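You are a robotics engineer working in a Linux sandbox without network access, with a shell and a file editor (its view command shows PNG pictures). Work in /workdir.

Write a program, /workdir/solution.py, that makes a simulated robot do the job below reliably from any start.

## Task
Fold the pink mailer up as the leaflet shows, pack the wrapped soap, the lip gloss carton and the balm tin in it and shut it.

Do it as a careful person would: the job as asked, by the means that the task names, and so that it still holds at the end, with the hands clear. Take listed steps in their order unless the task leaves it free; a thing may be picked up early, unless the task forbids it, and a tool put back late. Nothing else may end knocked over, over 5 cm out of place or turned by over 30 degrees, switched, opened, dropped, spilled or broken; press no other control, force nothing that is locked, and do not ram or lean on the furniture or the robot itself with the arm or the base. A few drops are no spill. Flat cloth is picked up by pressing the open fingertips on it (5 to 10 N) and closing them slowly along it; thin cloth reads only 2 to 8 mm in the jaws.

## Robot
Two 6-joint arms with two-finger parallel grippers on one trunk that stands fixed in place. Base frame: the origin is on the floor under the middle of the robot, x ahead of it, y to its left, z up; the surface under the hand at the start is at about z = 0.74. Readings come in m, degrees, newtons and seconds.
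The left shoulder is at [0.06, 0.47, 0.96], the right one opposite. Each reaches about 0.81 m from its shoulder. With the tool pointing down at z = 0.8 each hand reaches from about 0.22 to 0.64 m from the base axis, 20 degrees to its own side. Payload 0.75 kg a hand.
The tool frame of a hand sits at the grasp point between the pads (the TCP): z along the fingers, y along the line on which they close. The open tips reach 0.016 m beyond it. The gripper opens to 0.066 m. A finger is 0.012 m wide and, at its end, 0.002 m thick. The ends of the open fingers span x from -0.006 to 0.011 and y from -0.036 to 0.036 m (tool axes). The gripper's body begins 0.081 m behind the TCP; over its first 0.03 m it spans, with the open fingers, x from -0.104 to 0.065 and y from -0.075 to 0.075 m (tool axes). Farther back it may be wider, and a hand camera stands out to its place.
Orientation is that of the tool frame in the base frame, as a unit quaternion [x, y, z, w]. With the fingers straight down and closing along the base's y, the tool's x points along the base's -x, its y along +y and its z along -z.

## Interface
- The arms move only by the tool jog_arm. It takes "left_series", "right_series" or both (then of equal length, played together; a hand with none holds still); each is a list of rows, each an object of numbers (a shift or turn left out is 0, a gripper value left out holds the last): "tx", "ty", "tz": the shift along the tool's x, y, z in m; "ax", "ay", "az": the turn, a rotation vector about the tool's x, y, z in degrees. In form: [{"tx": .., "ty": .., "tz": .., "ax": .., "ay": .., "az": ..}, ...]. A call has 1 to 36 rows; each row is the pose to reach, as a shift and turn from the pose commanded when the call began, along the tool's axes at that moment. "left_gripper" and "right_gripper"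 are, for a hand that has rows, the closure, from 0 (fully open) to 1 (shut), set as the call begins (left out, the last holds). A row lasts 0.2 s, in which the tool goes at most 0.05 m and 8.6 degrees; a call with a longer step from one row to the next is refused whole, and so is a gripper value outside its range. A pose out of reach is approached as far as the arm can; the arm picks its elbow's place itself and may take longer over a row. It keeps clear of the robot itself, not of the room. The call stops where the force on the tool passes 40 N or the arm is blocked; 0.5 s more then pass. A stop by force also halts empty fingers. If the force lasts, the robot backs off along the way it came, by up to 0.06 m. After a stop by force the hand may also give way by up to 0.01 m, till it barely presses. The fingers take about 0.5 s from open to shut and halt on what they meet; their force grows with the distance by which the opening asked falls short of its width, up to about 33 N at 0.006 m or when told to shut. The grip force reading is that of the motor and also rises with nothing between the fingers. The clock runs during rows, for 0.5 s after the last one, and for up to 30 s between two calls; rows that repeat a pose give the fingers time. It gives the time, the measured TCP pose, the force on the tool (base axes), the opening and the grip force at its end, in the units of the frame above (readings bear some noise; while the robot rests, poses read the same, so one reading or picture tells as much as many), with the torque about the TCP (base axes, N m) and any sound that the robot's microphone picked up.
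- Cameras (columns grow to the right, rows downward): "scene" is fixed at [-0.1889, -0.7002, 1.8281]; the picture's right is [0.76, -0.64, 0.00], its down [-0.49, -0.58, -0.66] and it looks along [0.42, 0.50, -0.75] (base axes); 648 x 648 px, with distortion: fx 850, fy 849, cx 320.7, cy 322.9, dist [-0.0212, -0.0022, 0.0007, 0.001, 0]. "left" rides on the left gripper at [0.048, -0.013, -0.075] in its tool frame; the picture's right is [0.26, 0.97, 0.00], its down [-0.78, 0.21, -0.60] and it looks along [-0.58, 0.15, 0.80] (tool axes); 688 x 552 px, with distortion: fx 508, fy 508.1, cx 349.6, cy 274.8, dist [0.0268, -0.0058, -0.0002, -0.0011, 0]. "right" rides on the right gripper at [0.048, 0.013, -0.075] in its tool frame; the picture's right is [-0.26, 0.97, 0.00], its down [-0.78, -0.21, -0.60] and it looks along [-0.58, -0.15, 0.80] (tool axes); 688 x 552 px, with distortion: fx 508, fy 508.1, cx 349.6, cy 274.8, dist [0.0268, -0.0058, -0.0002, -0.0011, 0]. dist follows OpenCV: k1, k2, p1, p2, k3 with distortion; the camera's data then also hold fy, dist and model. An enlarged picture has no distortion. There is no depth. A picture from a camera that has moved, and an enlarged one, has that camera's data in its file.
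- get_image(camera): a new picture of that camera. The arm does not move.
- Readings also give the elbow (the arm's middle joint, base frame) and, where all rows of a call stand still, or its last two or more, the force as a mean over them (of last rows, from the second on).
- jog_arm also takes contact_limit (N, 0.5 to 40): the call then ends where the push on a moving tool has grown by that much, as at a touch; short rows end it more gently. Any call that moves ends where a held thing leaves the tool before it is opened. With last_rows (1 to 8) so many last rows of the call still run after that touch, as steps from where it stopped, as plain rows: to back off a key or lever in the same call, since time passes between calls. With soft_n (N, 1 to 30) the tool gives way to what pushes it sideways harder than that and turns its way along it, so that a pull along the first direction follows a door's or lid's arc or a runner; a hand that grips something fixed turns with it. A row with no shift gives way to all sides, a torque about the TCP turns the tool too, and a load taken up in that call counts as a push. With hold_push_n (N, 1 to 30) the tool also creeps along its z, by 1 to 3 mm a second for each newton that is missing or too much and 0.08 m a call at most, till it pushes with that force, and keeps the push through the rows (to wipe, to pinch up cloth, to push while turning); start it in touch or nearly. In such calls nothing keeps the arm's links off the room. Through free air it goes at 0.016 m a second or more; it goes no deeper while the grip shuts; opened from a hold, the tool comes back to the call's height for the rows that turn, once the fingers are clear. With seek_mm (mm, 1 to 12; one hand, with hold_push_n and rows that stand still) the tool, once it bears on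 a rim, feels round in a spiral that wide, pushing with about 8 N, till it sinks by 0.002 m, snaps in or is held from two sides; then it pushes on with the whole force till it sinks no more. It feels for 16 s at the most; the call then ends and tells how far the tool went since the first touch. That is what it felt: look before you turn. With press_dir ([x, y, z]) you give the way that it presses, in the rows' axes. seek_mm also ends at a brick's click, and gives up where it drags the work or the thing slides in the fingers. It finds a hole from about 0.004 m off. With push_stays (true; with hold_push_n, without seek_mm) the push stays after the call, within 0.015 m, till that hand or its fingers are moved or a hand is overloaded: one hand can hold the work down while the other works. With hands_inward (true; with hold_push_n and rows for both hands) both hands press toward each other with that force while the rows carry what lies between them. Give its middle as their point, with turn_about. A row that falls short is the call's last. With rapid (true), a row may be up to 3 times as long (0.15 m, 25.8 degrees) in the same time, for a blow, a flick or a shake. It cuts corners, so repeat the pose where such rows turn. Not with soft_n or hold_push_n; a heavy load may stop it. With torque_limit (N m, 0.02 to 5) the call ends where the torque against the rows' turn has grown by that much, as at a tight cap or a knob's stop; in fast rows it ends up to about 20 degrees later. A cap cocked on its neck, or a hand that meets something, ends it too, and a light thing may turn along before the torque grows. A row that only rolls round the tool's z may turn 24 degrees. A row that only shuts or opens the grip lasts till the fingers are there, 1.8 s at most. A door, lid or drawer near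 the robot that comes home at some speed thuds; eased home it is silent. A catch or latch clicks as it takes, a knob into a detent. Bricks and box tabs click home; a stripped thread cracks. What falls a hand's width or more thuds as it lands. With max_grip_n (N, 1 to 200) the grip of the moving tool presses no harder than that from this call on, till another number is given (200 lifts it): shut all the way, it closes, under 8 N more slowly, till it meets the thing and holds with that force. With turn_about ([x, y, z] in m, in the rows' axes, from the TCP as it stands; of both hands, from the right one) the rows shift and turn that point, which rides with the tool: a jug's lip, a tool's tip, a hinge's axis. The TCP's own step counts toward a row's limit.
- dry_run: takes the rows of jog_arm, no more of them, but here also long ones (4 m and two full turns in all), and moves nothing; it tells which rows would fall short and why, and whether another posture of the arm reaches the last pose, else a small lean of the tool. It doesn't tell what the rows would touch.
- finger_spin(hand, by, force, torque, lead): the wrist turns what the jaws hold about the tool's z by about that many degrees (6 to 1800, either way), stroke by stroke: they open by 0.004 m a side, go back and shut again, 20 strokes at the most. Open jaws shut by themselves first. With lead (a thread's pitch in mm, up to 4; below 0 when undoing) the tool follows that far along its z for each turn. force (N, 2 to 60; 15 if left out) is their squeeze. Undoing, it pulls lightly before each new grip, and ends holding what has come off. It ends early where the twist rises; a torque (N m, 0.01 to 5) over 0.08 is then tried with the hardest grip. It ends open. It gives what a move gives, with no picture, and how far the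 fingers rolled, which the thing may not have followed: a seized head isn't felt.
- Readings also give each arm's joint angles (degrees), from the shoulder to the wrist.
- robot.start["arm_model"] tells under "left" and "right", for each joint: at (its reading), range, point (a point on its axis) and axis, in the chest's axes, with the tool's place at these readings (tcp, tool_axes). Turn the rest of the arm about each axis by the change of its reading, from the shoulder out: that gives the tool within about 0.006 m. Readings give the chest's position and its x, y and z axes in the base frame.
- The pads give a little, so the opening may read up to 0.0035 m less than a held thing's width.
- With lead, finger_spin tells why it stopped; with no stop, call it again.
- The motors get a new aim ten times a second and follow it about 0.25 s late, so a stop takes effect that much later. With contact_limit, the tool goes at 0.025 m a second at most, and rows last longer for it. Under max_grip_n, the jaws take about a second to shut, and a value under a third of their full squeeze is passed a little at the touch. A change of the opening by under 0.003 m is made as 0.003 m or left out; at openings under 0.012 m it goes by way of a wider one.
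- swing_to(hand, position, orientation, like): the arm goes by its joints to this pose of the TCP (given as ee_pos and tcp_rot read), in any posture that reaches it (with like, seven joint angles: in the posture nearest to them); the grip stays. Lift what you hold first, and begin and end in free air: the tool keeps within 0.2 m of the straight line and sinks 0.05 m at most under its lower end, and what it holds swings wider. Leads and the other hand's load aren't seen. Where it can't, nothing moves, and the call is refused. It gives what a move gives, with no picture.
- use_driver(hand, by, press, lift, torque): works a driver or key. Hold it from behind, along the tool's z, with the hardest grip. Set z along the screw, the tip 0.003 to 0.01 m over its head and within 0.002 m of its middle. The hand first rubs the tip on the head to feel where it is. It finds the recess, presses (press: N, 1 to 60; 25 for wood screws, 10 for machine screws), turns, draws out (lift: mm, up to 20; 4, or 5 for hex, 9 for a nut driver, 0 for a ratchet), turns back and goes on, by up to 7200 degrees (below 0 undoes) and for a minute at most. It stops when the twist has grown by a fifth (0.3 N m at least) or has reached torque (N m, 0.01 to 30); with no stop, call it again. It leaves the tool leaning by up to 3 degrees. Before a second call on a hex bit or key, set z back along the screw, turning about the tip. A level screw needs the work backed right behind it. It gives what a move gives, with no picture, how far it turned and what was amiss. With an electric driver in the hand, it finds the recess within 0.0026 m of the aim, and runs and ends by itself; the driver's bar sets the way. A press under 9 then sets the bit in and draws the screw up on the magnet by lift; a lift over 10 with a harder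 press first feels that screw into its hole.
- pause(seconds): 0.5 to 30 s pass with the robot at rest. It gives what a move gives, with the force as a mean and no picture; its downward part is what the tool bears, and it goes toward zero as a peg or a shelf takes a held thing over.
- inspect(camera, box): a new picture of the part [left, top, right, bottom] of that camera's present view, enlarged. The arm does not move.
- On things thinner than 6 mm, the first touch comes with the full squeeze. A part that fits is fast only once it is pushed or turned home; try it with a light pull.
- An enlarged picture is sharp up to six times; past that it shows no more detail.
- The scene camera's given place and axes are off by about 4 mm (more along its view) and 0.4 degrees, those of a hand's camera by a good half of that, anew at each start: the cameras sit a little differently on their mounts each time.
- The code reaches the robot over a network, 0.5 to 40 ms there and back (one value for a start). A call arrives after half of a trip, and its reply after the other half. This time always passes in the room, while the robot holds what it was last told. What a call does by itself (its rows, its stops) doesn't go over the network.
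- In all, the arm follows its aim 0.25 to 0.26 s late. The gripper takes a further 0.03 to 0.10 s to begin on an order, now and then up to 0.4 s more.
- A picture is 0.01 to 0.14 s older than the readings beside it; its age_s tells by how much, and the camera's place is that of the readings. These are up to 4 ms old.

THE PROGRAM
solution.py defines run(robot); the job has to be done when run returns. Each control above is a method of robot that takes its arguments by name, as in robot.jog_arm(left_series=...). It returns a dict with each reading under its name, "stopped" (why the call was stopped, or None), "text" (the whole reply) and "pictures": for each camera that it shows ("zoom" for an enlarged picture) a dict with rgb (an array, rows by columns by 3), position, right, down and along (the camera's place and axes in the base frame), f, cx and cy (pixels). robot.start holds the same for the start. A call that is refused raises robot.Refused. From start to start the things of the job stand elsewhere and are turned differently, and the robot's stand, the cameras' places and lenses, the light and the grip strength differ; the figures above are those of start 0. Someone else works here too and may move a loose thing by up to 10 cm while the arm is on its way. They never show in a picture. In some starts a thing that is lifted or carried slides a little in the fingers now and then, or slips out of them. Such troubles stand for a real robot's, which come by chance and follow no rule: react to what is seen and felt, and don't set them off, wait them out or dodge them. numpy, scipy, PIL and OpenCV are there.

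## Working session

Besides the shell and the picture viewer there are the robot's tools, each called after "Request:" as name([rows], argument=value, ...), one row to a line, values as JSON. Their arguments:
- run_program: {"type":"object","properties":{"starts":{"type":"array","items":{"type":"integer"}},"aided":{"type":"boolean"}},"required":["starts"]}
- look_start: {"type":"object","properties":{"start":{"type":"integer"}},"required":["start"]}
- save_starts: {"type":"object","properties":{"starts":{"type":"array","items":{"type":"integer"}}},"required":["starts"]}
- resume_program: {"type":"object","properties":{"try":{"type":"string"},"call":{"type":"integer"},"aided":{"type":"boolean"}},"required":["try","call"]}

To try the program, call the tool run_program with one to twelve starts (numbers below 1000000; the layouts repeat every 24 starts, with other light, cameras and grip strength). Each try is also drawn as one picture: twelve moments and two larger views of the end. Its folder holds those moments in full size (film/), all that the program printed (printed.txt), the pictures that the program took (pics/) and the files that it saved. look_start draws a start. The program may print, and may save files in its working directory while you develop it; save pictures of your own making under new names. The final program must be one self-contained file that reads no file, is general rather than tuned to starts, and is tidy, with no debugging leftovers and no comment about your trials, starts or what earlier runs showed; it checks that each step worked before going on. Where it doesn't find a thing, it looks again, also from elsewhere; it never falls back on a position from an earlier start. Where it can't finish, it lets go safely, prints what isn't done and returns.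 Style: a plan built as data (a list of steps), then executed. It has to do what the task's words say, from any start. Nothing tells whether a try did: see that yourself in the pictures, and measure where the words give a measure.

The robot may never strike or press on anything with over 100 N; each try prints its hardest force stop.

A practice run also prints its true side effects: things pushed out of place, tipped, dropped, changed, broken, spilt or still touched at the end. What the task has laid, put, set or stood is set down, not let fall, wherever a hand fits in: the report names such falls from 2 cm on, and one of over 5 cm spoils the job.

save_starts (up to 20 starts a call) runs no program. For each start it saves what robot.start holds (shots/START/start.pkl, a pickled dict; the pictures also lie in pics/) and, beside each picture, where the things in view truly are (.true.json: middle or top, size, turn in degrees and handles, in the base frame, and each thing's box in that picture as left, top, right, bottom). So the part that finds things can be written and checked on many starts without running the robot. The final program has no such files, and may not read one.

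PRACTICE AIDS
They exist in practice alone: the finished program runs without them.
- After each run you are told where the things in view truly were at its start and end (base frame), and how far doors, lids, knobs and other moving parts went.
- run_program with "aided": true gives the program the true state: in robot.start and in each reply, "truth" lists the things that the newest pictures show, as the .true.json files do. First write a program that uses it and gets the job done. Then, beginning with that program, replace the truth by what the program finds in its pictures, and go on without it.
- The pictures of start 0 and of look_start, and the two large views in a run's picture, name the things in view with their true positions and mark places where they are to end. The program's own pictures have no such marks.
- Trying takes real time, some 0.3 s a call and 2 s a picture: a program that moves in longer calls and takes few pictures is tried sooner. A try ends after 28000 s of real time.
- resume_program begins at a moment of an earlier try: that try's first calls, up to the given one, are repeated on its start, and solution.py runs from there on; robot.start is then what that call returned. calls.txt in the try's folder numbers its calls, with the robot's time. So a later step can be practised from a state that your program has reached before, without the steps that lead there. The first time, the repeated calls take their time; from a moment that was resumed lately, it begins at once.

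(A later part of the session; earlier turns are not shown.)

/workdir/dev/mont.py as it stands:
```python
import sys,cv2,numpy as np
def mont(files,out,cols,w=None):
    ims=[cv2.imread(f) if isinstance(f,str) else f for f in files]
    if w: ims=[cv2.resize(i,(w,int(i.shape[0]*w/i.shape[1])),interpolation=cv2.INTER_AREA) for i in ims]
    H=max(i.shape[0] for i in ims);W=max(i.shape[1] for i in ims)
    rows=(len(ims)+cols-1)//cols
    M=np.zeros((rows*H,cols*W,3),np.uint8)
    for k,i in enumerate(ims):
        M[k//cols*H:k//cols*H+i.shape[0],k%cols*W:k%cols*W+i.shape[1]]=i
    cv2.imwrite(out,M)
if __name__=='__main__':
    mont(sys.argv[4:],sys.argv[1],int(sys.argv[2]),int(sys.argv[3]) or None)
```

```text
truly, at the start (base frame, m): pink mailer middle [0.423, 0.23, 0.741], turned -83.0 degrees; wrapped soap middle [0.424, -0.291, 0.755], turned 146.0 degrees; pink mailer inside top [0.427, 0.231, 0.743], turned -83.0 degrees; lip gloss carton middle [0.472, -0.22, 0.755], turned 146.0 degrees; balm tin middle [0.517, -0.154, 0.754], turned 146.0 degrees; project board middle [0.472, -0.22, 0.743], turned 146.0 degrees; pink mailer front wall middle [0.333, 0.22, 0.741], turned to 0.0 degrees (shut 90.0, open 0.0); pink mailer right front ear middle [0.348, 0.104, 0.741], turned to -0.0 degrees (shut 90.0, open 0.0); pink mailer right outer wall middle [0.437, 0.106, 0.741], turned to -0.0 degrees (shut 90.0, open 0.0); pink mailer left front ear middle [0.321, 0.335, 0.741], turned to -0.0 degrees (shut 90.0, open 0.0); pink mailer right wall top middle [0.441, 0.071, 0.741], turned to 0.0 degrees (shut 90.0, open 0.0); pink mailer back wall middle [0.513, 0.241, 0.741], turned to -0.0 degrees (shut 90.0, open 0.0); pink mailer left outer wall middle [0.408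, 0.354, 0.741], turned to -0.0 degrees (shut 90.0, open 0.0); pink mailer right back ear middle [0.525, 0.125, 0.741], turned to 0.0 degrees (shut 90.0, open 0.0); pink mailer right inner wall middle [0.445, 0.037, 0.741], turned to 0.0 degrees (shut 90.0, open 0.0); pink mailer left wall top middle [0.404, 0.389, 0.741], turned to 0.0 degrees (shut 90.0, open 0.0)
truly, at the end (base frame, m): pink mailer middle [0.382, 0.109, 0.741], turned -27.0 degrees; pillow mist middle [0.436, -0.67, 0.786], turned -90.0 degrees; earplugs middle [0.426, -0.75, 0.752], turned -78.0 degrees; pink mailer left wall top middle [0.302, 0.15, 0.805], turned to 80.1 degrees (shut 90.0, open 0.0); pink mailer left outer wall middle [0.299, 0.152, 0.773], turned to 89.6 degrees (shut 90.0, open 0.0); pink mailer left lid wing middle [0.309, 0.147, 0.779], turned to 90.0 degrees (shut 90.0, open 0.0); pink mailer left inner wall middle [0.305, 0.148, 0.775], turned to 99.1 degrees (shut 90.0, open 0.0); pink mailer back wall middle [0.409, 0.16, 0.773], turned to 91.2 degrees (shut 90.0, open 0.0); pink mailer lid middle [0.382, 0.109, 0.802], turned to 91.1 degrees (shut 90.0, open 0.0); project board middle [0.473, -0.22, 0.743], turned 146.0 degrees; tray middle [0.606, -0.7, 0.757], turned -90.0 degrees
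truly, parts that move: pink mailer front wall turns from 90 (shut) to 0 (open) degrees: 0 at the start, -0.2 to 137.8 on the way, 89.2 at the end; pink mailer right front ear turns from 90 (shut) to 0 (open) degrees: -0 at the start, -4.3 to 144.7 on the way, 89.5 at the end; pink mailer right outer wall turns from 90 (shut) to 0 (open) degrees: -0 at the start, -0 to 90.4 on the way, 89.7 at the end; pink mailer left front ear turns from 90 (shut) to 0 (open) degrees: -0 at the start, -4.3 to 150.9 on the way, 89.5 at the end; pink mailer right wall top turns from 90 (shut) to 0 (open) degrees: 0 at the start, 0 to 98.9 on the way, 79.8 at the end; pink mailer back wall turns from 90 (shut) to 0 (open) degrees: -0 at the start, -0.1 to 147.4 on the way, 91.2 at the end; pink mailer left outer wall turns from 90 (shut) to 0 (open) degrees: -0 at the start, -0 to 90.4 on the way, 89.6 at the end; pink mailer right back ear turns from 90 (shut) to 0 (open) degrees: 0 at the start, -26.9 to 143.9 on the way, 89.5 at the end
The mailer is folded, packed and shut.

start 2032: the program ran to its end; ended at 1174 s after 485 calls; force stops 0; side effects: none; picture: runs/115_start2032/film.png
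truly, at the start (base frame, m): pink mailer middle [0.413, 0.206, 0.741], turned -87.0 degrees; wrapped soap middle [0.414, -0.184, 0.755], turned 61.0 degrees; pink mailer inside top [0.417, 0.206, 0.743], turned -87.0 degrees; lip gloss carton middle [0.488, -0.226, 0.755], turned 61.0 degrees; balm tin middle [0.558, -0.265, 0.754], turned 61.0 degrees; project board middle [0.488, -0.226, 0.743], turned 61.0 degrees; pink mailer right front ear middle [0.331, 0.084, 0.741], turned to -0.0 degrees (shut 90.0, open 0.0); pink mailer right outer wall middle [0.421, 0.081, 0.741], turned to -0.0 degrees (shut 90.0, open 0.0); pink mailer front wall middle [0.323, 0.2, 0.741], turned to 0.0 degrees (shut 90.0, open 0.0); pink mailer right wall top middle [0.423, 0.046, 0.741], turned to 0.0 degrees (shut 90.0, open 0.0); pink mailer right inner wall middle [0.425, 0.012, 0.741], turned to 0.0 degrees (shut 90.0, open 0.0); pink mailer right back ear middle [0.509, 0.095, 0.741], turned to 0.0 degrees (shut 90.0, open 0.0); pink mailer back wall middle [0.504, 0.211, 0.741], turned to -0.0 degrees (shut 90.0, open 0.0); pink mailer left front ear middle [0.318, 0.316, 0.741], turned to -0.0 degrees (shut 90.0, open 0.0); pink mailer left outer wall middle [0.406, 0.33, 0.741], turned to -0.0 degrees (shut 90.0, open 0.0); pink mailer right lid wing middle [0.599, 0.111, 0.741], turned to 0.0 degrees (shut 90.0, open 0.0)
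truly, at the end (base frame, m): pink mailer middle [0.38, 0.112, 0.741], turned -27.0 degrees; pink mailer left wall top middle [0.3, 0.153, 0.805], turned to 81.3 degrees (shut 90.0, open 0.0); pink mailer left outer wall middle [0.297, 0.155, 0.773], turned to 89.6 degrees (shut 90.0, open 0.0); pink mailer left lid wing middle [0.308, 0.15, 0.779], turned to 91.1 degrees (shut 90.0, open 0.0); pink mailer left inner wall middle [0.303, 0.151, 0.775], turned to 98.0 degrees (shut 90.0, open 0.0); project board middle [0.488, -0.226, 0.743], turned 61.0 degrees; pink mailer lid middle [0.38, 0.112, 0.802], turned to 91.1 degrees (shut 90.0, open 0.0); pillow mist middle [0.486, -0.67, 0.786], turned -90.0 degrees; pink mailer back wall middle [0.407, 0.164, 0.773], turned to 91.2 degrees (shut 90.0, open 0.0); pink mailer tuck flap middle [0.354, 0.062, 0.772], turned to 88.5 degrees (shut 90.0, open 0.0); pink mailer front wall middle [0.353, 0.059, 0.773], turned to 89.2 degrees (shut 90.0, open 0.0); pink mailer right wall top middle [0.46, 0.071, 0.805], turned to 81.4 degrees (shut 90.0, open 0.0); earplugs middle [0.476, -0.75, 0.752], turned -78.0 degrees; pink mailer right lid wing middle [0.451, 0.076, 0.779], turned to 97.4 degrees (shut 90.0, open 0.0)
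truly, parts that move: pink mailer right front ear turns from 90 (shut) to 0 (open) degrees: -0 at the start, -4.7 to 146.2 on the way, 89.5 at the end; pink mailer right outer wall turns from 90 (shut) to 0 (open) degrees: -0 at the start, -0 to 90.5 on the way, 89.6 at the end; pink mailer front wall turns from 90 (shut) to 0 (open) degrees: 0 at the start, -0.1 to 138 on the way, 89.2 at the end; pink mailer right wall top turns from 90 (shut) to 0 (open) degrees: 0 at the start, -0.1 to 99.1 on the way, 81.4 at the end; pink mailer right inner wall turns from 90 (shut) to 0 (open) degrees: 0 at the start, 0 to 107.8 on the way, 97.9 at the end; pink mailer right back ear turns from 90 (shut) to 0 (open) degrees: 0 at the start, -28.6 to 145 on the way, 89.5 at the end; pink mailer back wall turns from 90 (shut) to 0 (open) degrees: -0 at the start, -0 to 148.4 on the way, 91.2 at the end; pink mailer left front ear turns from 90 (shut) to 0 (open) degrees: -0 at the start, -4.7 to 152 on the way, 89.5 at the end
The mailer is folded, packed and shut.

start 2033: the program ran to its end; ended at 1056 s after 434 calls; force stops 0; side effects: none; picture: runs/115_start2033/film.png
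truly, at the start (base frame, m): pink mailer middle [0.31, 0.118, 0.741], turned -72.0 degrees; wrapped soap middle [0.472, -0.223, 0.755], turned -87.0 degrees; pink mailer inside top [0.314, 0.12, 0.743], turned -72.0 degrees; lip gloss carton middle [0.387, -0.227, 0.755], turned -87.0 degrees; balm tin middle [0.307, -0.231, 0.754], turned -87.0 degrees; project board middle [0.387, -0.227, 0.743], turned -87.0 degrees; pink mailer front wall middle [0.224, 0.091, 0.741], turned to 0.0 degrees (shut 90.0, open 0.0); pink mailer right outer wall middle [0.347, -0.001, 0.741], turned to -0.0 degrees (shut 90.0, open 0.0); pink mailer right wall top middle [0.358, -0.034, 0.741], turned to 0.0 degrees (shut 90.0, open 0.0); pink mailer right inner wall middle [0.368, -0.067, 0.741], turned to 0.0 degrees (shut 90.0, open 0.0); pink mailer back wall middle [0.396, 0.146, 0.741], turned to -0.0 degrees (shut 90.0, open 0.0); pink mailer right back ear middle [0.43, 0.034, 0.741], turned to 0.0 degrees (shut 90.0, open 0.0); pink mailer left front ear middle [0.19, 0.202, 0.741], turned to -0.0 degrees (shut 90.0, open 0.0); pink mailer left outer wall middle [0.272, 0.238, 0.741], turned to -0.0 degrees (shut 90.0, open 0.0); pink mailer left back ear middle [0.36, 0.256, 0.741], turned to 0.0 degrees (shut 90.0, open 0.0); pink mailer left wall top middle [0.262, 0.271, 0.741], turned to 0.0 degrees (shut 90.0, open 0.0)
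truly, at the end (base frame, m): pink mailer middle [0.347, 0.112, 0.741], turned -27.0 degrees; pillow mist middle [0.336, -0.77, 0.786], turned -90.0 degrees; pink mailer left wall top middle [0.267, 0.153, 0.805], turned to 82.4 degrees (shut 90.0, open 0.0); pink mailer back wall middle [0.374, 0.164, 0.773], turned to 91.2 degrees (shut 90.0, open 0.0); pink mailer left lid wing middle [0.275, 0.15, 0.779], turned to 91.3 degrees (shut 90.0, open 0.0); pink mailer left outer wall middle [0.264, 0.155, 0.773], turned to 89.6 degrees (shut 90.0, open 0.0); pink mailer left inner wall middle [0.271, 0.152, 0.774], turned to 96.9 degrees (shut 90.0, open 0.0); project board middle [0.387, -0.227, 0.743], turned -87.0 degrees; pink mailer lid middle [0.347, 0.112, 0.802], turned to 91.1 degrees (shut 90.0, open 0.0); tray middle [0.506, -0.8, 0.757], turned -90.0 degrees
truly, parts that move: pink mailer front wall turns from 90 (shut) to 0 (open) degrees: 0 at the start, -2.3 to 138.2 on the way, 89.2 at the end; pink mailer right outer wall turns from 90 (shut) to 0 (open) degrees: -0 at the start, -0.1 to 90.5 on the way, 89.6 at the end; pink mailer right wall top turns from 90 (shut) to 0 (open) degrees: 0 at the start, 0 to 89.6 on the way, 80.5 at the end; pink mailer right inner wall turns from 90 (shut) to 0 (open) degrees: 0 at the start, 0 to 106.7 on the way, 98.7 at the end; pink mailer back wall turns from 90 (shut) to 0 (open) degrees: -0 at the start, -0 to 143.7 on the way, 91.2 at the end; pink mailer right back ear turns from 90 (shut) to 0 (open) degrees: 0 at the start, -16.6 to 145 on the way, 89.5 at the end; pink mailer left front ear turns from 90 (shut) to 0 (open) degrees: -0 at the start, -5 to 152.5 on the way, 89.5 at the end; pink mailer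 left outer wall turns from 90 (shut) to 0 (open) degrees: -0 at the start, -0 to 90.4 on the way, 89.6 at the end
The mailer is folded, packed and shut.

start 2034: the program ran to its end; ended at 1042 s after 454 calls; force stops 0; side effects: none; picture: runs/115_start2034/film.png
truly, at the start (base frame, m): pink mailer middle [0.364, 0.239, 0.741], turned -71.0 degrees; wrapped soap middle [0.375, -0.087, 0.755], turned 10.0 degrees; pink mailer inside top [0.368, 0.24, 0.743], turned -71.0 degrees; lip gloss carton middle [0.391, -0.171, 0.755], turned 10.0 degrees; balm tin middle [0.405, -0.25, 0.754], turned 10.0 degrees; pink mailer right outer wall middle [0.406, 0.121, 0.741], turned to -0.0 degrees (shut 90.0, open 0.0); pink mailer right wall top middle [0.417, 0.088, 0.741], turned to 0.0 degrees (shut 90.0, open 0.0); pink mailer right front ear middle [0.319, 0.1, 0.741], turned to -0.0 degrees (shut 90.0, open 0.0); pink mailer right back ear middle [0.487, 0.159, 0.741], turned to 0.0 degrees (shut 90.0, open 0.0); pink mailer front wall middle [0.279, 0.209, 0.741], turned to 0.0 degrees (shut 90.0, open 0.0); pink mailer right inner wall middle [0.429, 0.056, 0.741], turned to 0.0 degrees (shut 90.0, open 0.0); pink mailer back wall middle [0.45, 0.269, 0.741], turned to -0.0 degrees (shut 90.0, open 0.0); project board middle [0.391, -0.171, 0.743], turned 10.0 degrees; pink mailer right lid wing middle [0.569, 0.2, 0.741], turned to 0.0 degrees (shut 90.0, open 0.0); pink mailer left outer wall middle [0.323, 0.357, 0.741], turned to -0.0 degrees (shut 90.0, open 0.0); pink mailer lid middle [0.534, 0.299, 0.741], turned to -0.0 degrees (shut 90.0, open 0.0)
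truly, at the end (base frame, m): pink mailer middle [0.371, 0.107, 0.741], turned -90.0 degrees; wrapped soap middle [0.365, -0.115, 0.755], turned 9.0 degrees; pink mailer inside top [0.375, 0.107, 0.743], turned -90.0 degrees; lip gloss carton middle [0.391, -0.171, 0.755], turned 10.0 degrees; balm tin middle [0.405, -0.25, 0.754], turned 10.0 degrees; pink mailer left inner wall middle [0.372, 0.301, 0.743], turned to 1.0 degrees (shut 90.0, open 0.0); pink mailer left lid wing middle [0.46, 0.212, 0.859], turned to -4.1 degrees (shut 90.0, open 0.0); pink mailer left wall top middle [0.371, 0.267, 0.742], turned to 0.9 degrees (shut 90.0, open 0.0); pillow mist middle [0.386, -0.67, 0.786], turned -90.0 degrees; pink mailer left front ear middle [0.334, 0.198, 0.775], turned to 89.6 degrees (shut 90.0, open 0.0); pink mailer left outer wall middle [0.371, 0.232, 0.741], turned to -0.0 degrees (shut 90.0, open 0.0); pink mailer left back ear middle [0.411, 0.198, 0.777], turned to 86.7 degrees (shut 90.0, open 0.0); project board middle [0.391, -0.171, 0.743], turned 10.0 degrees; pink mailer tuck flap middle [0.478, 0.107, 0.941], turned to 0.2 degrees (shut 90.0, open 0.0); pink mailer lid middle [0.458, 0.107, 0.859], turned to -0.5 degrees (shut 90.0, open 0.0); pink mailer front wall middle [0.307, 0.108, 0.772], turned to 81.9 degrees (shut 90.0, open 0.0)
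truly, parts that move: pink mailer right outer wall turns from 90 (shut) to 0 (open) degrees: -0 at the start, -0.1 to 90.4 on the way, 17.3 at the end; pink mailer right wall top turns from 90 (shut) to 0 (open) degrees: 0 at the start, 0 to 71 on the way, 36.6 at the end; pink mailer right front ear turns from 90 (shut) to 0 (open) degrees: -0 at the start, -4.5 to 146.6 on the way, 86.8 at the end; pink mailer right back ear turns from 90 (shut) to 0 (open) degrees: 0 at the start, -14.9 to 145.7 on the way, 86.8 at the end; pink mailer front wall turns from 90 (shut) to 0 (open) degrees: 0 at the start, 0 to 137.9 on the way, 81.9 at the end; pink mailer right inner wall turns from 90 (shut) to 0 (open) degrees: 0 at the start, 0 to 118.7 on the way, 66.7 at the end; pink mailer back wall turns from 90 (shut) to 0 (open) degrees: -0 at the start, -0 to 143.2 on the way, 76.8 at the end; pink mailer right lid wing turns from 90 (shut) to 0 (open) degrees: 0 at the start, 0 to 1.3 on the way, 1.1 at the end
Trouble: roll side did not come out right.
Trouble: the right hand has no hold of the side wall.
Trouble: the right hand has no hold of the side wall.
Trouble: the right hand has no hold of the side wall.
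Trouble: the right hand has no hold of the side wall.
Trouble: the right hand has no hold of the side wall.
Trouble: the right hand has no hold of the side wall.
Stopped, as a step failed again and again. Not done: roll the right side, roll the left side, fold the lid's left wing, fold the lid's right wing, pack the soap, pack the lip gloss carton, pack the balm tin, shut the lid.

start 2035: the program ran to its end; ended at 1168 s after 477 calls; force stops 0; side effects: none; picture: runs/115_start2035/film.png
truly, at the start (base frame, m): pink mailer middle [0.379, 0.194, 0.741], turned -74.0 degrees; wrapped soap middle [0.501, -0.342, 0.755], turned -179.0 degrees; pink mailer inside top [0.383, 0.195, 0.743], turned -74.0 degrees; lip gloss carton middle [0.5, -0.257, 0.755], turned -179.0 degrees; balm tin middle [0.499, -0.177, 0.754], turned -179.0 degrees; project board middle [0.5, -0.257, 0.743], turned -179.0 degrees; pink mailer right front ear middle [0.325, 0.058, 0.741], turned to -0.0 degrees (shut 90.0, open 0.0); pink mailer front wall middle [0.292, 0.17, 0.741], turned to 0.0 degrees (shut 90.0, open 0.0); pink mailer right outer wall middle [0.413, 0.074, 0.741], turned to -0.0 degrees (shut 90.0, open 0.0); pink mailer right wall top middle [0.422, 0.04, 0.741], turned to 0.0 degrees (shut 90.0, open 0.0); pink mailer right inner wall middle [0.432, 0.007, 0.741], turned to 0.0 degrees (shut 90.0, open 0.0); pink mailer left front ear middle [0.262, 0.282, 0.741], turned to -0.0 degrees (shut 90.0, open 0.0); pink mailer right back ear middle [0.496, 0.106, 0.741], turned to 0.0 degrees (shut 90.0, open 0.0); pink mailer back wall middle [0.466, 0.219, 0.741], turned to -0.0 degrees (shut 90.0, open 0.0); pink mailer left outer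 wall middle [0.345, 0.314, 0.741], turned to -0.0 degrees (shut 90.0, open 0.0); pink mailer left wall top middle [0.336, 0.348, 0.741], turned to 0.0 degrees (shut 90.0, open 0.0)
truly, at the end (base frame, m): pink mailer middle [0.383, 0.113, 0.741], turned -27.0 degrees; project board middle [0.5, -0.257, 0.743], turned -179.0 degrees; pink mailer left wall top middle [0.303, 0.154, 0.805], turned to 80.1 degrees (shut 90.0, open 0.0); pink mailer left outer wall middle [0.3, 0.156, 0.773], turned to 89.6 degrees (shut 90.0, open 0.0); pink mailer left lid wing middle [0.31, 0.151, 0.779], turned to 90.4 degrees (shut 90.0, open 0.0); pink mailer back wall middle [0.41, 0.165, 0.773], turned to 91.2 degrees (shut 90.0, open 0.0); pink mailer left inner wall middle [0.306, 0.152, 0.775], turned to 99.1 degrees (shut 90.0, open 0.0); pink mailer lid middle [0.383, 0.113, 0.802], turned to 91.1 degrees (shut 90.0, open 0.0); pink mailer left front ear middle [0.288, 0.124, 0.772], turned to 89.5 degrees (shut 90.0, open 0.0); pillow mist middle [0.386, -0.72, 0.786], turned -90.0 degrees
truly, parts that move: pink mailer right front ear turns from 90 (shut) to 0 (open) degrees: -0 at the start, -3.4 to 148 on the way, 89.5 at the end; pink mailer front wall turns from 90 (shut) to 0 (open) degrees: 0 at the start, -2.8 to 137.1 on the way, 89.2 at the end; pink mailer right outer wall turns from 90 (shut) to 0 (open) degrees: -0 at the start, -0 to 90.5 on the way, 89.6 at the end; pink mailer right wall top turns from 90 (shut) to 0 (open) degrees: 0 at the start, 0 to 83.7 on the way, 80 at the end; pink mailer right inner wall turns from 90 (shut) to 0 (open) degrees: 0 at the start, 0 to 103 on the way, 99.3 at the end; pink mailer left front ear turns from 90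 (shut) to 0 (open) degrees: -0 at the start, -3.4 to 153.6 on the way, 89.5 at the end; pink mailer right back ear turns from 90 (shut) to 0 (open) degrees: 0 at the start, -25.1 to 153.7 on the way, 89.5 at the end; pink mailer back wall turns from 90 (shut) to 0 (open) degrees: -0 at the start, -0.1 to 146.8 on the way, 91.2 at the end
Trouble: fold ears did not come out right.
The mailer is folded, packed and shut.

start 2036: the program ran to its end; ended at 1642 s after 620 calls; force stops 0; side effects: none; picture: runs/115_start2036/film.png
truly, at the start (base frame, m): pink mailer middle [0.36, 0.107, 0.741], turned -114.0 degrees; wrapped soap middle [0.487, -0.348, 0.755], turned -174.0 degrees; pink mailer inside top [0.364, 0.106, 0.743], turned -114.0 degrees; lip gloss carton middle [0.478, -0.263, 0.755], turned -174.0 degrees; balm tin middle [0.469, -0.184, 0.754], turned -174.0 degrees; project board middle [0.478, -0.263, 0.743], turned -174.0 degrees; pink mailer right outer wall middle [0.309, -0.007, 0.741], turned to -0.0 degrees (shut 90.0, open 0.0); pink mailer back wall middle [0.443, 0.07, 0.741], turned to -0.0 degrees (shut 90.0, open 0.0); pink mailer right back ear middle [0.393, -0.036, 0.741], turned to 0.0 degrees (shut 90.0, open 0.0); pink mailer right wall top middle [0.294, -0.038, 0.741], turned to 0.0 degrees (shut 90.0, open 0.0); pink mailer front wall middle [0.278, 0.145, 0.741], turned to 0.0 degrees (shut 90.0, open 0.0); pink mailer right front ear middle [0.231, 0.038, 0.741], turned to -0.0 degrees (shut 90.0, open 0.0); pink mailer right inner wall middle [0.28, -0.07, 0.741], turned to 0.0 degrees (shut 90.0, open 0.0); pink mailer right lid wing middle [0.481, -0.063, 0.741], turned to 0.0 degrees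 (shut 90.0, open 0.0); pink mailer lid middle [0.524, 0.033, 0.741], turned to -0.0 degrees (shut 90.0, open 0.0); pink mailer left outer wall middle [0.412, 0.221, 0.741], turned to -0.0 degrees (shut 90.0, open 0.0)
truly, at the end (base frame, m): pink mailer middle [0.358, 0.09, 0.741], turned -27.0 degrees; project board middle [0.478, -0.263, 0.743], turned -174.0 degrees; pink mailer left wall top middle [0.277, 0.131, 0.805], turned to 80.5 degrees (shut 90.0, open 0.0); pink mailer back wall middle [0.384, 0.142, 0.773], turned to 91.1 degrees (shut 90.0, open 0.0); pink mailer left lid wing middle [0.285, 0.127, 0.779], turned to 91.1 degrees (shut 90.0, open 0.0); pink mailer left outer wall middle [0.274, 0.132, 0.773], turned to 89.6 degrees (shut 90.0, open 0.0); pink mailer left inner wall middle [0.281, 0.129, 0.775], turned to 98.7 degrees (shut 90.0, open 0.0); pillow mist middle [0.386, -0.77, 0.786], turned -90.0 degrees; pink mailer lid middle [0.358, 0.09, 0.802], turned to 90.9 degrees (shut 90.0, open 0.0); pink mailer left front ear middle [0.262, 0.101, 0.772], turned to 89.5 degrees (shut 90.0, open 0.0)
truly, parts that move: pink mailer right outer wall turns from 90 (shut) to 0 (open) degrees: -0 at the start, -0 to 90.5 on the way, 89.6 at the end; pink mailer back wall turns from 90 (shut) to 0 (open) degrees: -0 at the start, -0 to 148.3 on the way, 91.1 at the end; pink mailer right back ear turns from 90 (shut) to 0 (open) degrees: 0 at the start, -28.2 to 143.8 on the way, 89.5 at the end; pink mailer right wall top turns from 90 (shut) to 0 (open) degrees: 0 at the start, -0.2 to 98.8 on the way, 89.7 at the end; pink mailer front wall turns from 90 (shut) to 0 (open) degrees: 0 at the start, 0 to 138.8 on the way, 89.2 at the end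; pink mailer right front ear turns from 90 (shut) to 0 (open) degrees: -0 at the start, -5.9 to 145.3 on the way, 89.5 at the end; pink mailer right inner wall turns from 90 (shut) to 0 (open) degrees: 0 at the start, 0 to 110.9 on the way, 89.6 at the end; pink mailer right lid wing turns from 90 (shut) to 0 (open) degrees: 0 at the start, 0 to 163.2 on the way, 95.7 at the end
Trouble: the right hand has no hold of the soap.
Trouble: tuck lid in did not come out right.
Trouble: reopen lid did not come out right.
Trouble: reopen lid did not come out right.
The mailer is folded, packed and shut.

start 2037: the program ran to its end; ended at 1072 s after 447 calls; force stops 0; side effects: none; picture: runs/115_start2037/film.png
truly, at the start (base frame, m): pink mailer middle [0.281, 0.2, 0.741], turned -64.0 degrees; wrapped soap middle [0.323, -0.161, 0.755], turned 92.0 degrees; pink mailer inside top [0.284, 0.202, 0.743], turned -64.0 degrees; lip gloss carton middle [0.408, -0.158, 0.755], turned 92.0 degrees; balm tin middle [0.488, -0.155, 0.754], turned 92.0 degrees; pink mailer right outer wall middle [0.335, 0.088, 0.741], turned to -0.0 degrees (shut 90.0, open 0.0); pink mailer back wall middle [0.362, 0.24, 0.741], turned to -0.0 degrees (shut 90.0, open 0.0); pink mailer right back ear middle [0.412, 0.135, 0.741], turned to 0.0 degrees (shut 90.0, open 0.0); pink mailer right wall top middle [0.351, 0.057, 0.741], turned to 0.0 degrees (shut 90.0, open 0.0); pink mailer front wall middle [0.199, 0.161, 0.741], turned to 0.0 degrees (shut 90.0, open 0.0); pink mailer right front ear middle [0.251, 0.057, 0.741], turned to -0.0 degrees (shut 90.0, open 0.0); pink mailer right inner wall middle [0.366, 0.026, 0.741], turned to 0.0 degrees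 (shut 90.0, open 0.0); pink mailer left outer wall middle [0.226, 0.313, 0.741], turned to -0.0 degrees (shut 90.0, open 0.0); pink mailer lid middle [0.442, 0.279, 0.741], turned to -0.0 degrees (shut 90.0, open 0.0); pink mailer right lid wing middle [0.489, 0.185, 0.741], turned to 0.0 degrees (shut 90.0, open 0.0); project board middle [0.408, -0.158, 0.743], turned 92.0 degrees
truly, at the end (base frame, m): pink mailer middle [0.356, 0.117, 0.741], turned -28.0 degrees; pillow mist middle [0.336, -0.72, 0.786], turned -90.0 degrees; pink mailer left wall top middle [0.276, 0.158, 0.805], turned to 80.8 degrees (shut 90.0, open 0.0); pink mailer back wall middle [0.383, 0.168, 0.773], turned to 91.2 degrees (shut 90.0, open 0.0); pink mailer left lid wing middle [0.283, 0.155, 0.779], turned to 89.1 degrees (shut 90.0, open 0.0); pink mailer left outer wall middle [0.273, 0.16, 0.773], turned to 89.6 degrees (shut 90.0, open 0.0); pink mailer left inner wall middle [0.279, 0.156, 0.775], turned to 98.5 degrees (shut 90.0, open 0.0); pink mailer lid middle [0.356, 0.117, 0.802], turned to 91.1 degrees (shut 90.0, open 0.0); project board middle [0.408, -0.158, 0.743], turned 92.0 degrees; pink mailer left front ear middle [0.261, 0.129, 0.772], turned to 89.5 degrees (shut 90.0, open 0.0); tray middle [0.506, -0.75, 0.757], turned -90.0 degrees
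truly, parts that move: pink mailer right outer wall turns from 90 (shut) to 0 (open) degrees: -0 at the start, -0.4 to 90.5 on the way, 89.6 at the end; pink mailer back wall turns from 90 (shut) to 0 (open) degrees: -0 at the start, -0 to 147.4 on the way, 91.2 at the end; pink mailer right back ear turns from 90 (shut) to 0 (open) degrees: 0 at the start, -27.1 to 145.8 on the way, 89.5 at the end; pink mailer right wall top turns from 90 (shut) to 0 (open) degrees: 0 at the start, 0 to 97.8 on the way, 80.2 at the end; pink mailer front wall turns from 90 (shut) to 0 (open) degrees: 0 at the start, -0.2 to 137.9 on the way, 89.2 at the end; pink mailer right front ear turns from 90 (shut) to 0 (open) degrees: -0 at the start, -4.5 to 146.8 on the way, 89.5 at the end; pink mailer right inner wall turns from 90 (shut) to 0 (open) degrees: 0 at the start, 0 to 103.3 on the way, 99 at the end; pink mailer left outer wall turns from 90 (shut) to 0 (open) degrees: -0 at the start, -0 to 90.5 on the way, 89.6 at the end
The mailer is folded, packed and shut.

start 2038: the program ran to its end; ended at 1016 s after 421 calls; force stops 0; side effects: none; picture: runs/115_start2038/film.png
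truly, at the start (base frame, m): pink mailer middle [0.31, 0.23, 0.741], turned -59.0 degrees; wrapped soap middle [0.297, -0.196, 0.755], turned 79.0 degrees; pink mailer inside top [0.314, 0.232, 0.743], turned -59.0 degrees; lip gloss carton middle [0.381, -0.212, 0.755], turned 79.0 degrees; balm tin middle [0.459, -0.227, 0.754], turned 79.0 degrees; pink mailer right outer wall middle [0.376, 0.124, 0.741], turned to -0.0 degrees (shut 90.0, open 0.0); pink mailer right front ear middle [0.295, 0.085, 0.741], turned to -0.0 degrees (shut 90.0, open 0.0); pink mailer right wall top middle [0.394, 0.094, 0.741], turned to 0.0 degrees (shut 90.0, open 0.0); pink mailer right inner wall middle [0.412, 0.065, 0.741], turned to 0.0 degrees (shut 90.0, open 0.0); pink mailer front wall middle [0.234, 0.183, 0.741], turned to 0.0 degrees (shut 90.0, open 0.0); pink mailer right back ear middle [0.447, 0.178, 0.741], turned to 0.0 degrees (shut 90.0, open 0.0); pink mailer back wall middle [0.388, 0.278, 0.741], turned to -0.0 degrees (shut 90.0, open 0.0); pink mailer right lid wing middle [0.519, 0.235, 0.741], turned to 0.0 degrees (shut 90.0, open 0.0); pink mailer left front ear middle [0.174, 0.283, 0.741], turned to -0.0 degrees (shut 90.0, open 0.0); pink mailer left outer wall middle [0.245, 0.337, 0.741], turned to -0.0 degrees (shut 90.0, open 0.0); pink mailer lid middle [0.463, 0.324, 0.741], turned to -0.0 degrees (shut 90.0, open 0.0)
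truly, at the end (base frame, m): pink mailer middle [0.351, 0.113, 0.741], turned -29.0 degrees; pillow mist middle [0.336, -0.67, 0.786], turned -90.0 degrees; earplugs middle [0.326, -0.75, 0.752], turned -78.0 degrees; project board middle [0.381, -0.212, 0.743], turned 79.0 degrees; pink mailer left wall top middle [0.272, 0.157, 0.805], turned to 79.7 degrees (shut 90.0, open 0.0); pink mailer back wall middle [0.379, 0.164, 0.773], turned to 91.2 degrees (shut 90.0, open 0.0); pink mailer left lid wing middle [0.28, 0.154, 0.779], turned to 89.9 degrees (shut 90.0, open 0.0); pink mailer left outer wall middle [0.269, 0.159, 0.773], turned to 89.6 degrees (shut 90.0, open 0.0); pink mailer left inner wall middle [0.275, 0.155, 0.775], turned to 99.5 degrees (shut 90.0, open 0.0); tray middle [0.506, -0.7, 0.757], turned -90.0 degrees; pink mailer lid middle [0.351, 0.114, 0.802], turned to 91.1 degrees (shut 90.0, open 0.0)
truly, parts that move: pink mailer right outer wall turns from 90 (shut) to 0 (open) degrees: -0 at the start, -0.1 to 90.5 on the way, 89.7 at the end; pink mailer right front ear turns from 90 (shut) to 0 (open) degrees: -0 at the start, -5.2 to 148.2 on the way, 89.5 at the end; pink mailer right wall top turns from 90 (shut) to 0 (open) degrees: 0 at the start, 0 to 95.9 on the way, 79.7 at the end; pink mailer right inner wall turns from 90 (shut) to 0 (open) degrees: 0 at the start, 0 to 109.8 on the way, 99.6 at the end; pink mailer front wall turns from 90 (shut) to 0 (open) degrees: 0 at the start, -0.2 to 138.3 on the way, 89.2 at the end; pink mailer right back ear turns from 90 (shut) to 0 (open) degrees: 0 at the start, -17.5 to 144.8 on the way, 89.5 at the end; pink mailer back wall turns from 90 (shut) to 0 (open) degrees: -0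 at the start, -0 to 143.9 on the way, 91.2 at the end; pink mailer right lid wing turns from 90 (shut) to 0 (open) degrees: 0 at the start, 0 to 164.1 on the way, 97.6 at the end
The mailer is folded, packed and shut.

start 2039: the program ran to its end; ended at 1119 s after 460 calls; force stops 0; side effects: none; picture: runs/115_start2039/film.png
truly, at the start (base frame, m): pink mailer middle [0.302, 0.061, 0.741], turned -92.0 degrees; wrapped soap middle [0.335, -0.257, 0.755], turned 99.0 degrees; pink mailer inside top [0.306, 0.06, 0.743], turned -92.0 degrees; lip gloss carton middle [0.419, -0.244, 0.755], turned 99.0 degrees; balm tin middle [0.498, -0.231, 0.754], turned 99.0 degrees; pink mailer back wall middle [0.392, 0.058, 0.741], turned to -0.0 degrees (shut 90.0, open 0.0); pink mailer right back ear middle [0.387, -0.058, 0.741], turned to 0.0 degrees (shut 90.0, open 0.0); pink mailer right outer wall middle [0.298, -0.064, 0.741], turned to -0.0 degrees (shut 90.0, open 0.0); pink mailer lid middle [0.481, 0.055, 0.741], turned to -0.0 degrees (shut 90.0, open 0.0); pink mailer right wall top middle [0.297, -0.099, 0.741], turned to 0.0 degrees (shut 90.0, open 0.0); pink mailer front wall middle [0.211, 0.063, 0.741], turned to 0.0 degrees (shut 90.0, open 0.0); pink mailer right lid wing middle [0.479, -0.05, 0.741], turned to 0.0 degrees (shut 90.0, open 0.0); pink mailer left back ear middle [0.394, 0.174, 0.741], turned to 0.0 degrees (shut 90.0, open 0.0); pink mailer left outer wall middle [0.305, 0.186, 0.741], turned to -0.0 degrees (shut 90.0, open 0.0); project board middle [0.419, -0.244, 0.743], turned 99.0 degrees; pink mailer right front ear middle [0.209, -0.053, 0.741], turned to -0.0 degrees (shut 90.0, open 0.0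)
truly, at the end (base frame, m): pink mailer middle [0.354, 0.101, 0.741], turned -27.0 degrees; pillow mist middle [0.336, -0.72, 0.786], turned -90.0 degrees; project board middle [0.419, -0.244, 0.743], turned 99.0 degrees; pink mailer left wall top middle [0.274, 0.143, 0.805], turned to 80.2 degrees (shut 90.0, open 0.0); pink mailer back wall middle [0.381, 0.153, 0.773], turned to 91.2 degrees (shut 90.0, open 0.0); pink mailer left lid wing middle [0.281, 0.14, 0.779], turned to 89.1 degrees (shut 90.0, open 0.0); pink mailer left outer wall middle [0.271, 0.144, 0.773], turned to 89.6 degrees (shut 90.0, open 0.0); pink mailer left inner wall middle [0.277, 0.141, 0.775], turned to 99.0 degrees (shut 90.0, open 0.0); pink mailer lid middle [0.354, 0.101, 0.802], turned to 91.1 degrees (shut 90.0, open 0.0); pink mailer left front ear middle [0.259, 0.113, 0.772], turned to 89.5 degrees (shut 90.0, open 0.0); tray middle [0.506, -0.75, 0.757], turned -90.0 degrees
truly, parts that move: pink mailer back wall turns from 90 (shut) to 0 (open) degrees: -0 at the start, -0 to 146.1 on the way, 91.2 at the end; pink mailer right back ear turns from 90 (shut) to 0 (open) degrees: 0 at the start, -23.1 to 145.1 on the way, 89.5 at the end; pink mailer right outer wall turns from 90 (shut) to 0 (open) degrees: -0 at the start, -0.1 to 90.4 on the way, 89.7 at the end; pink mailer lid turns from 90 (shut) to 0 (open) degrees: -0 at the start, -3.7 to 91.2 on the way, 91.1 at the end; pink mailer right wall top turns from 90 (shut) to 0 (open) degrees: 0 at the start, 0 to 79.5 on the way, 78.4 at the end; pink mailer front wall turns from 90 (shut) to 0 (open) degrees: 0 at the start, -0.1 to 137.9 on the way, 89.2 at the end; pink mailer right lid wing turns from 90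 (shut) to 0 (open) degrees: 0 at the start, 0 to 164.2 on the way, 97.8 at the end; pink mailer left back ear turns from 90 (shut) to 0 (open) degrees: 0 at the start, -23.5 to 145.2 on the way, 89.5 at the end
The mailer is folded, packed and shut.
```

```bash
cd /workdir; cmp solution.py dev/clean_v4.py && echo same; ls runs/115_start2034 runs/115_start2034/film; python3 dev/mont.py /tmp/ends115.png 4 420 $(for s in 2046 2029 2030 2031 2032 2033 2034 2035 2036 2037 2038 2039; do ls runs/115_start$s/film/11_*.png | head -1; done)
```

```text
same
runs/115_start2034:
calls.txt
film
film.png
pics
printed.txt
solution.py

runs/115_start2034/film:
00_0s.png
01_43s.png
02_72s.png
03_105s.png
04_161s.png
05_216s.png
06_327s.png
07_430s.png
08_594s.png
09_816s.png
10_909s.png
11_1042s.png
```

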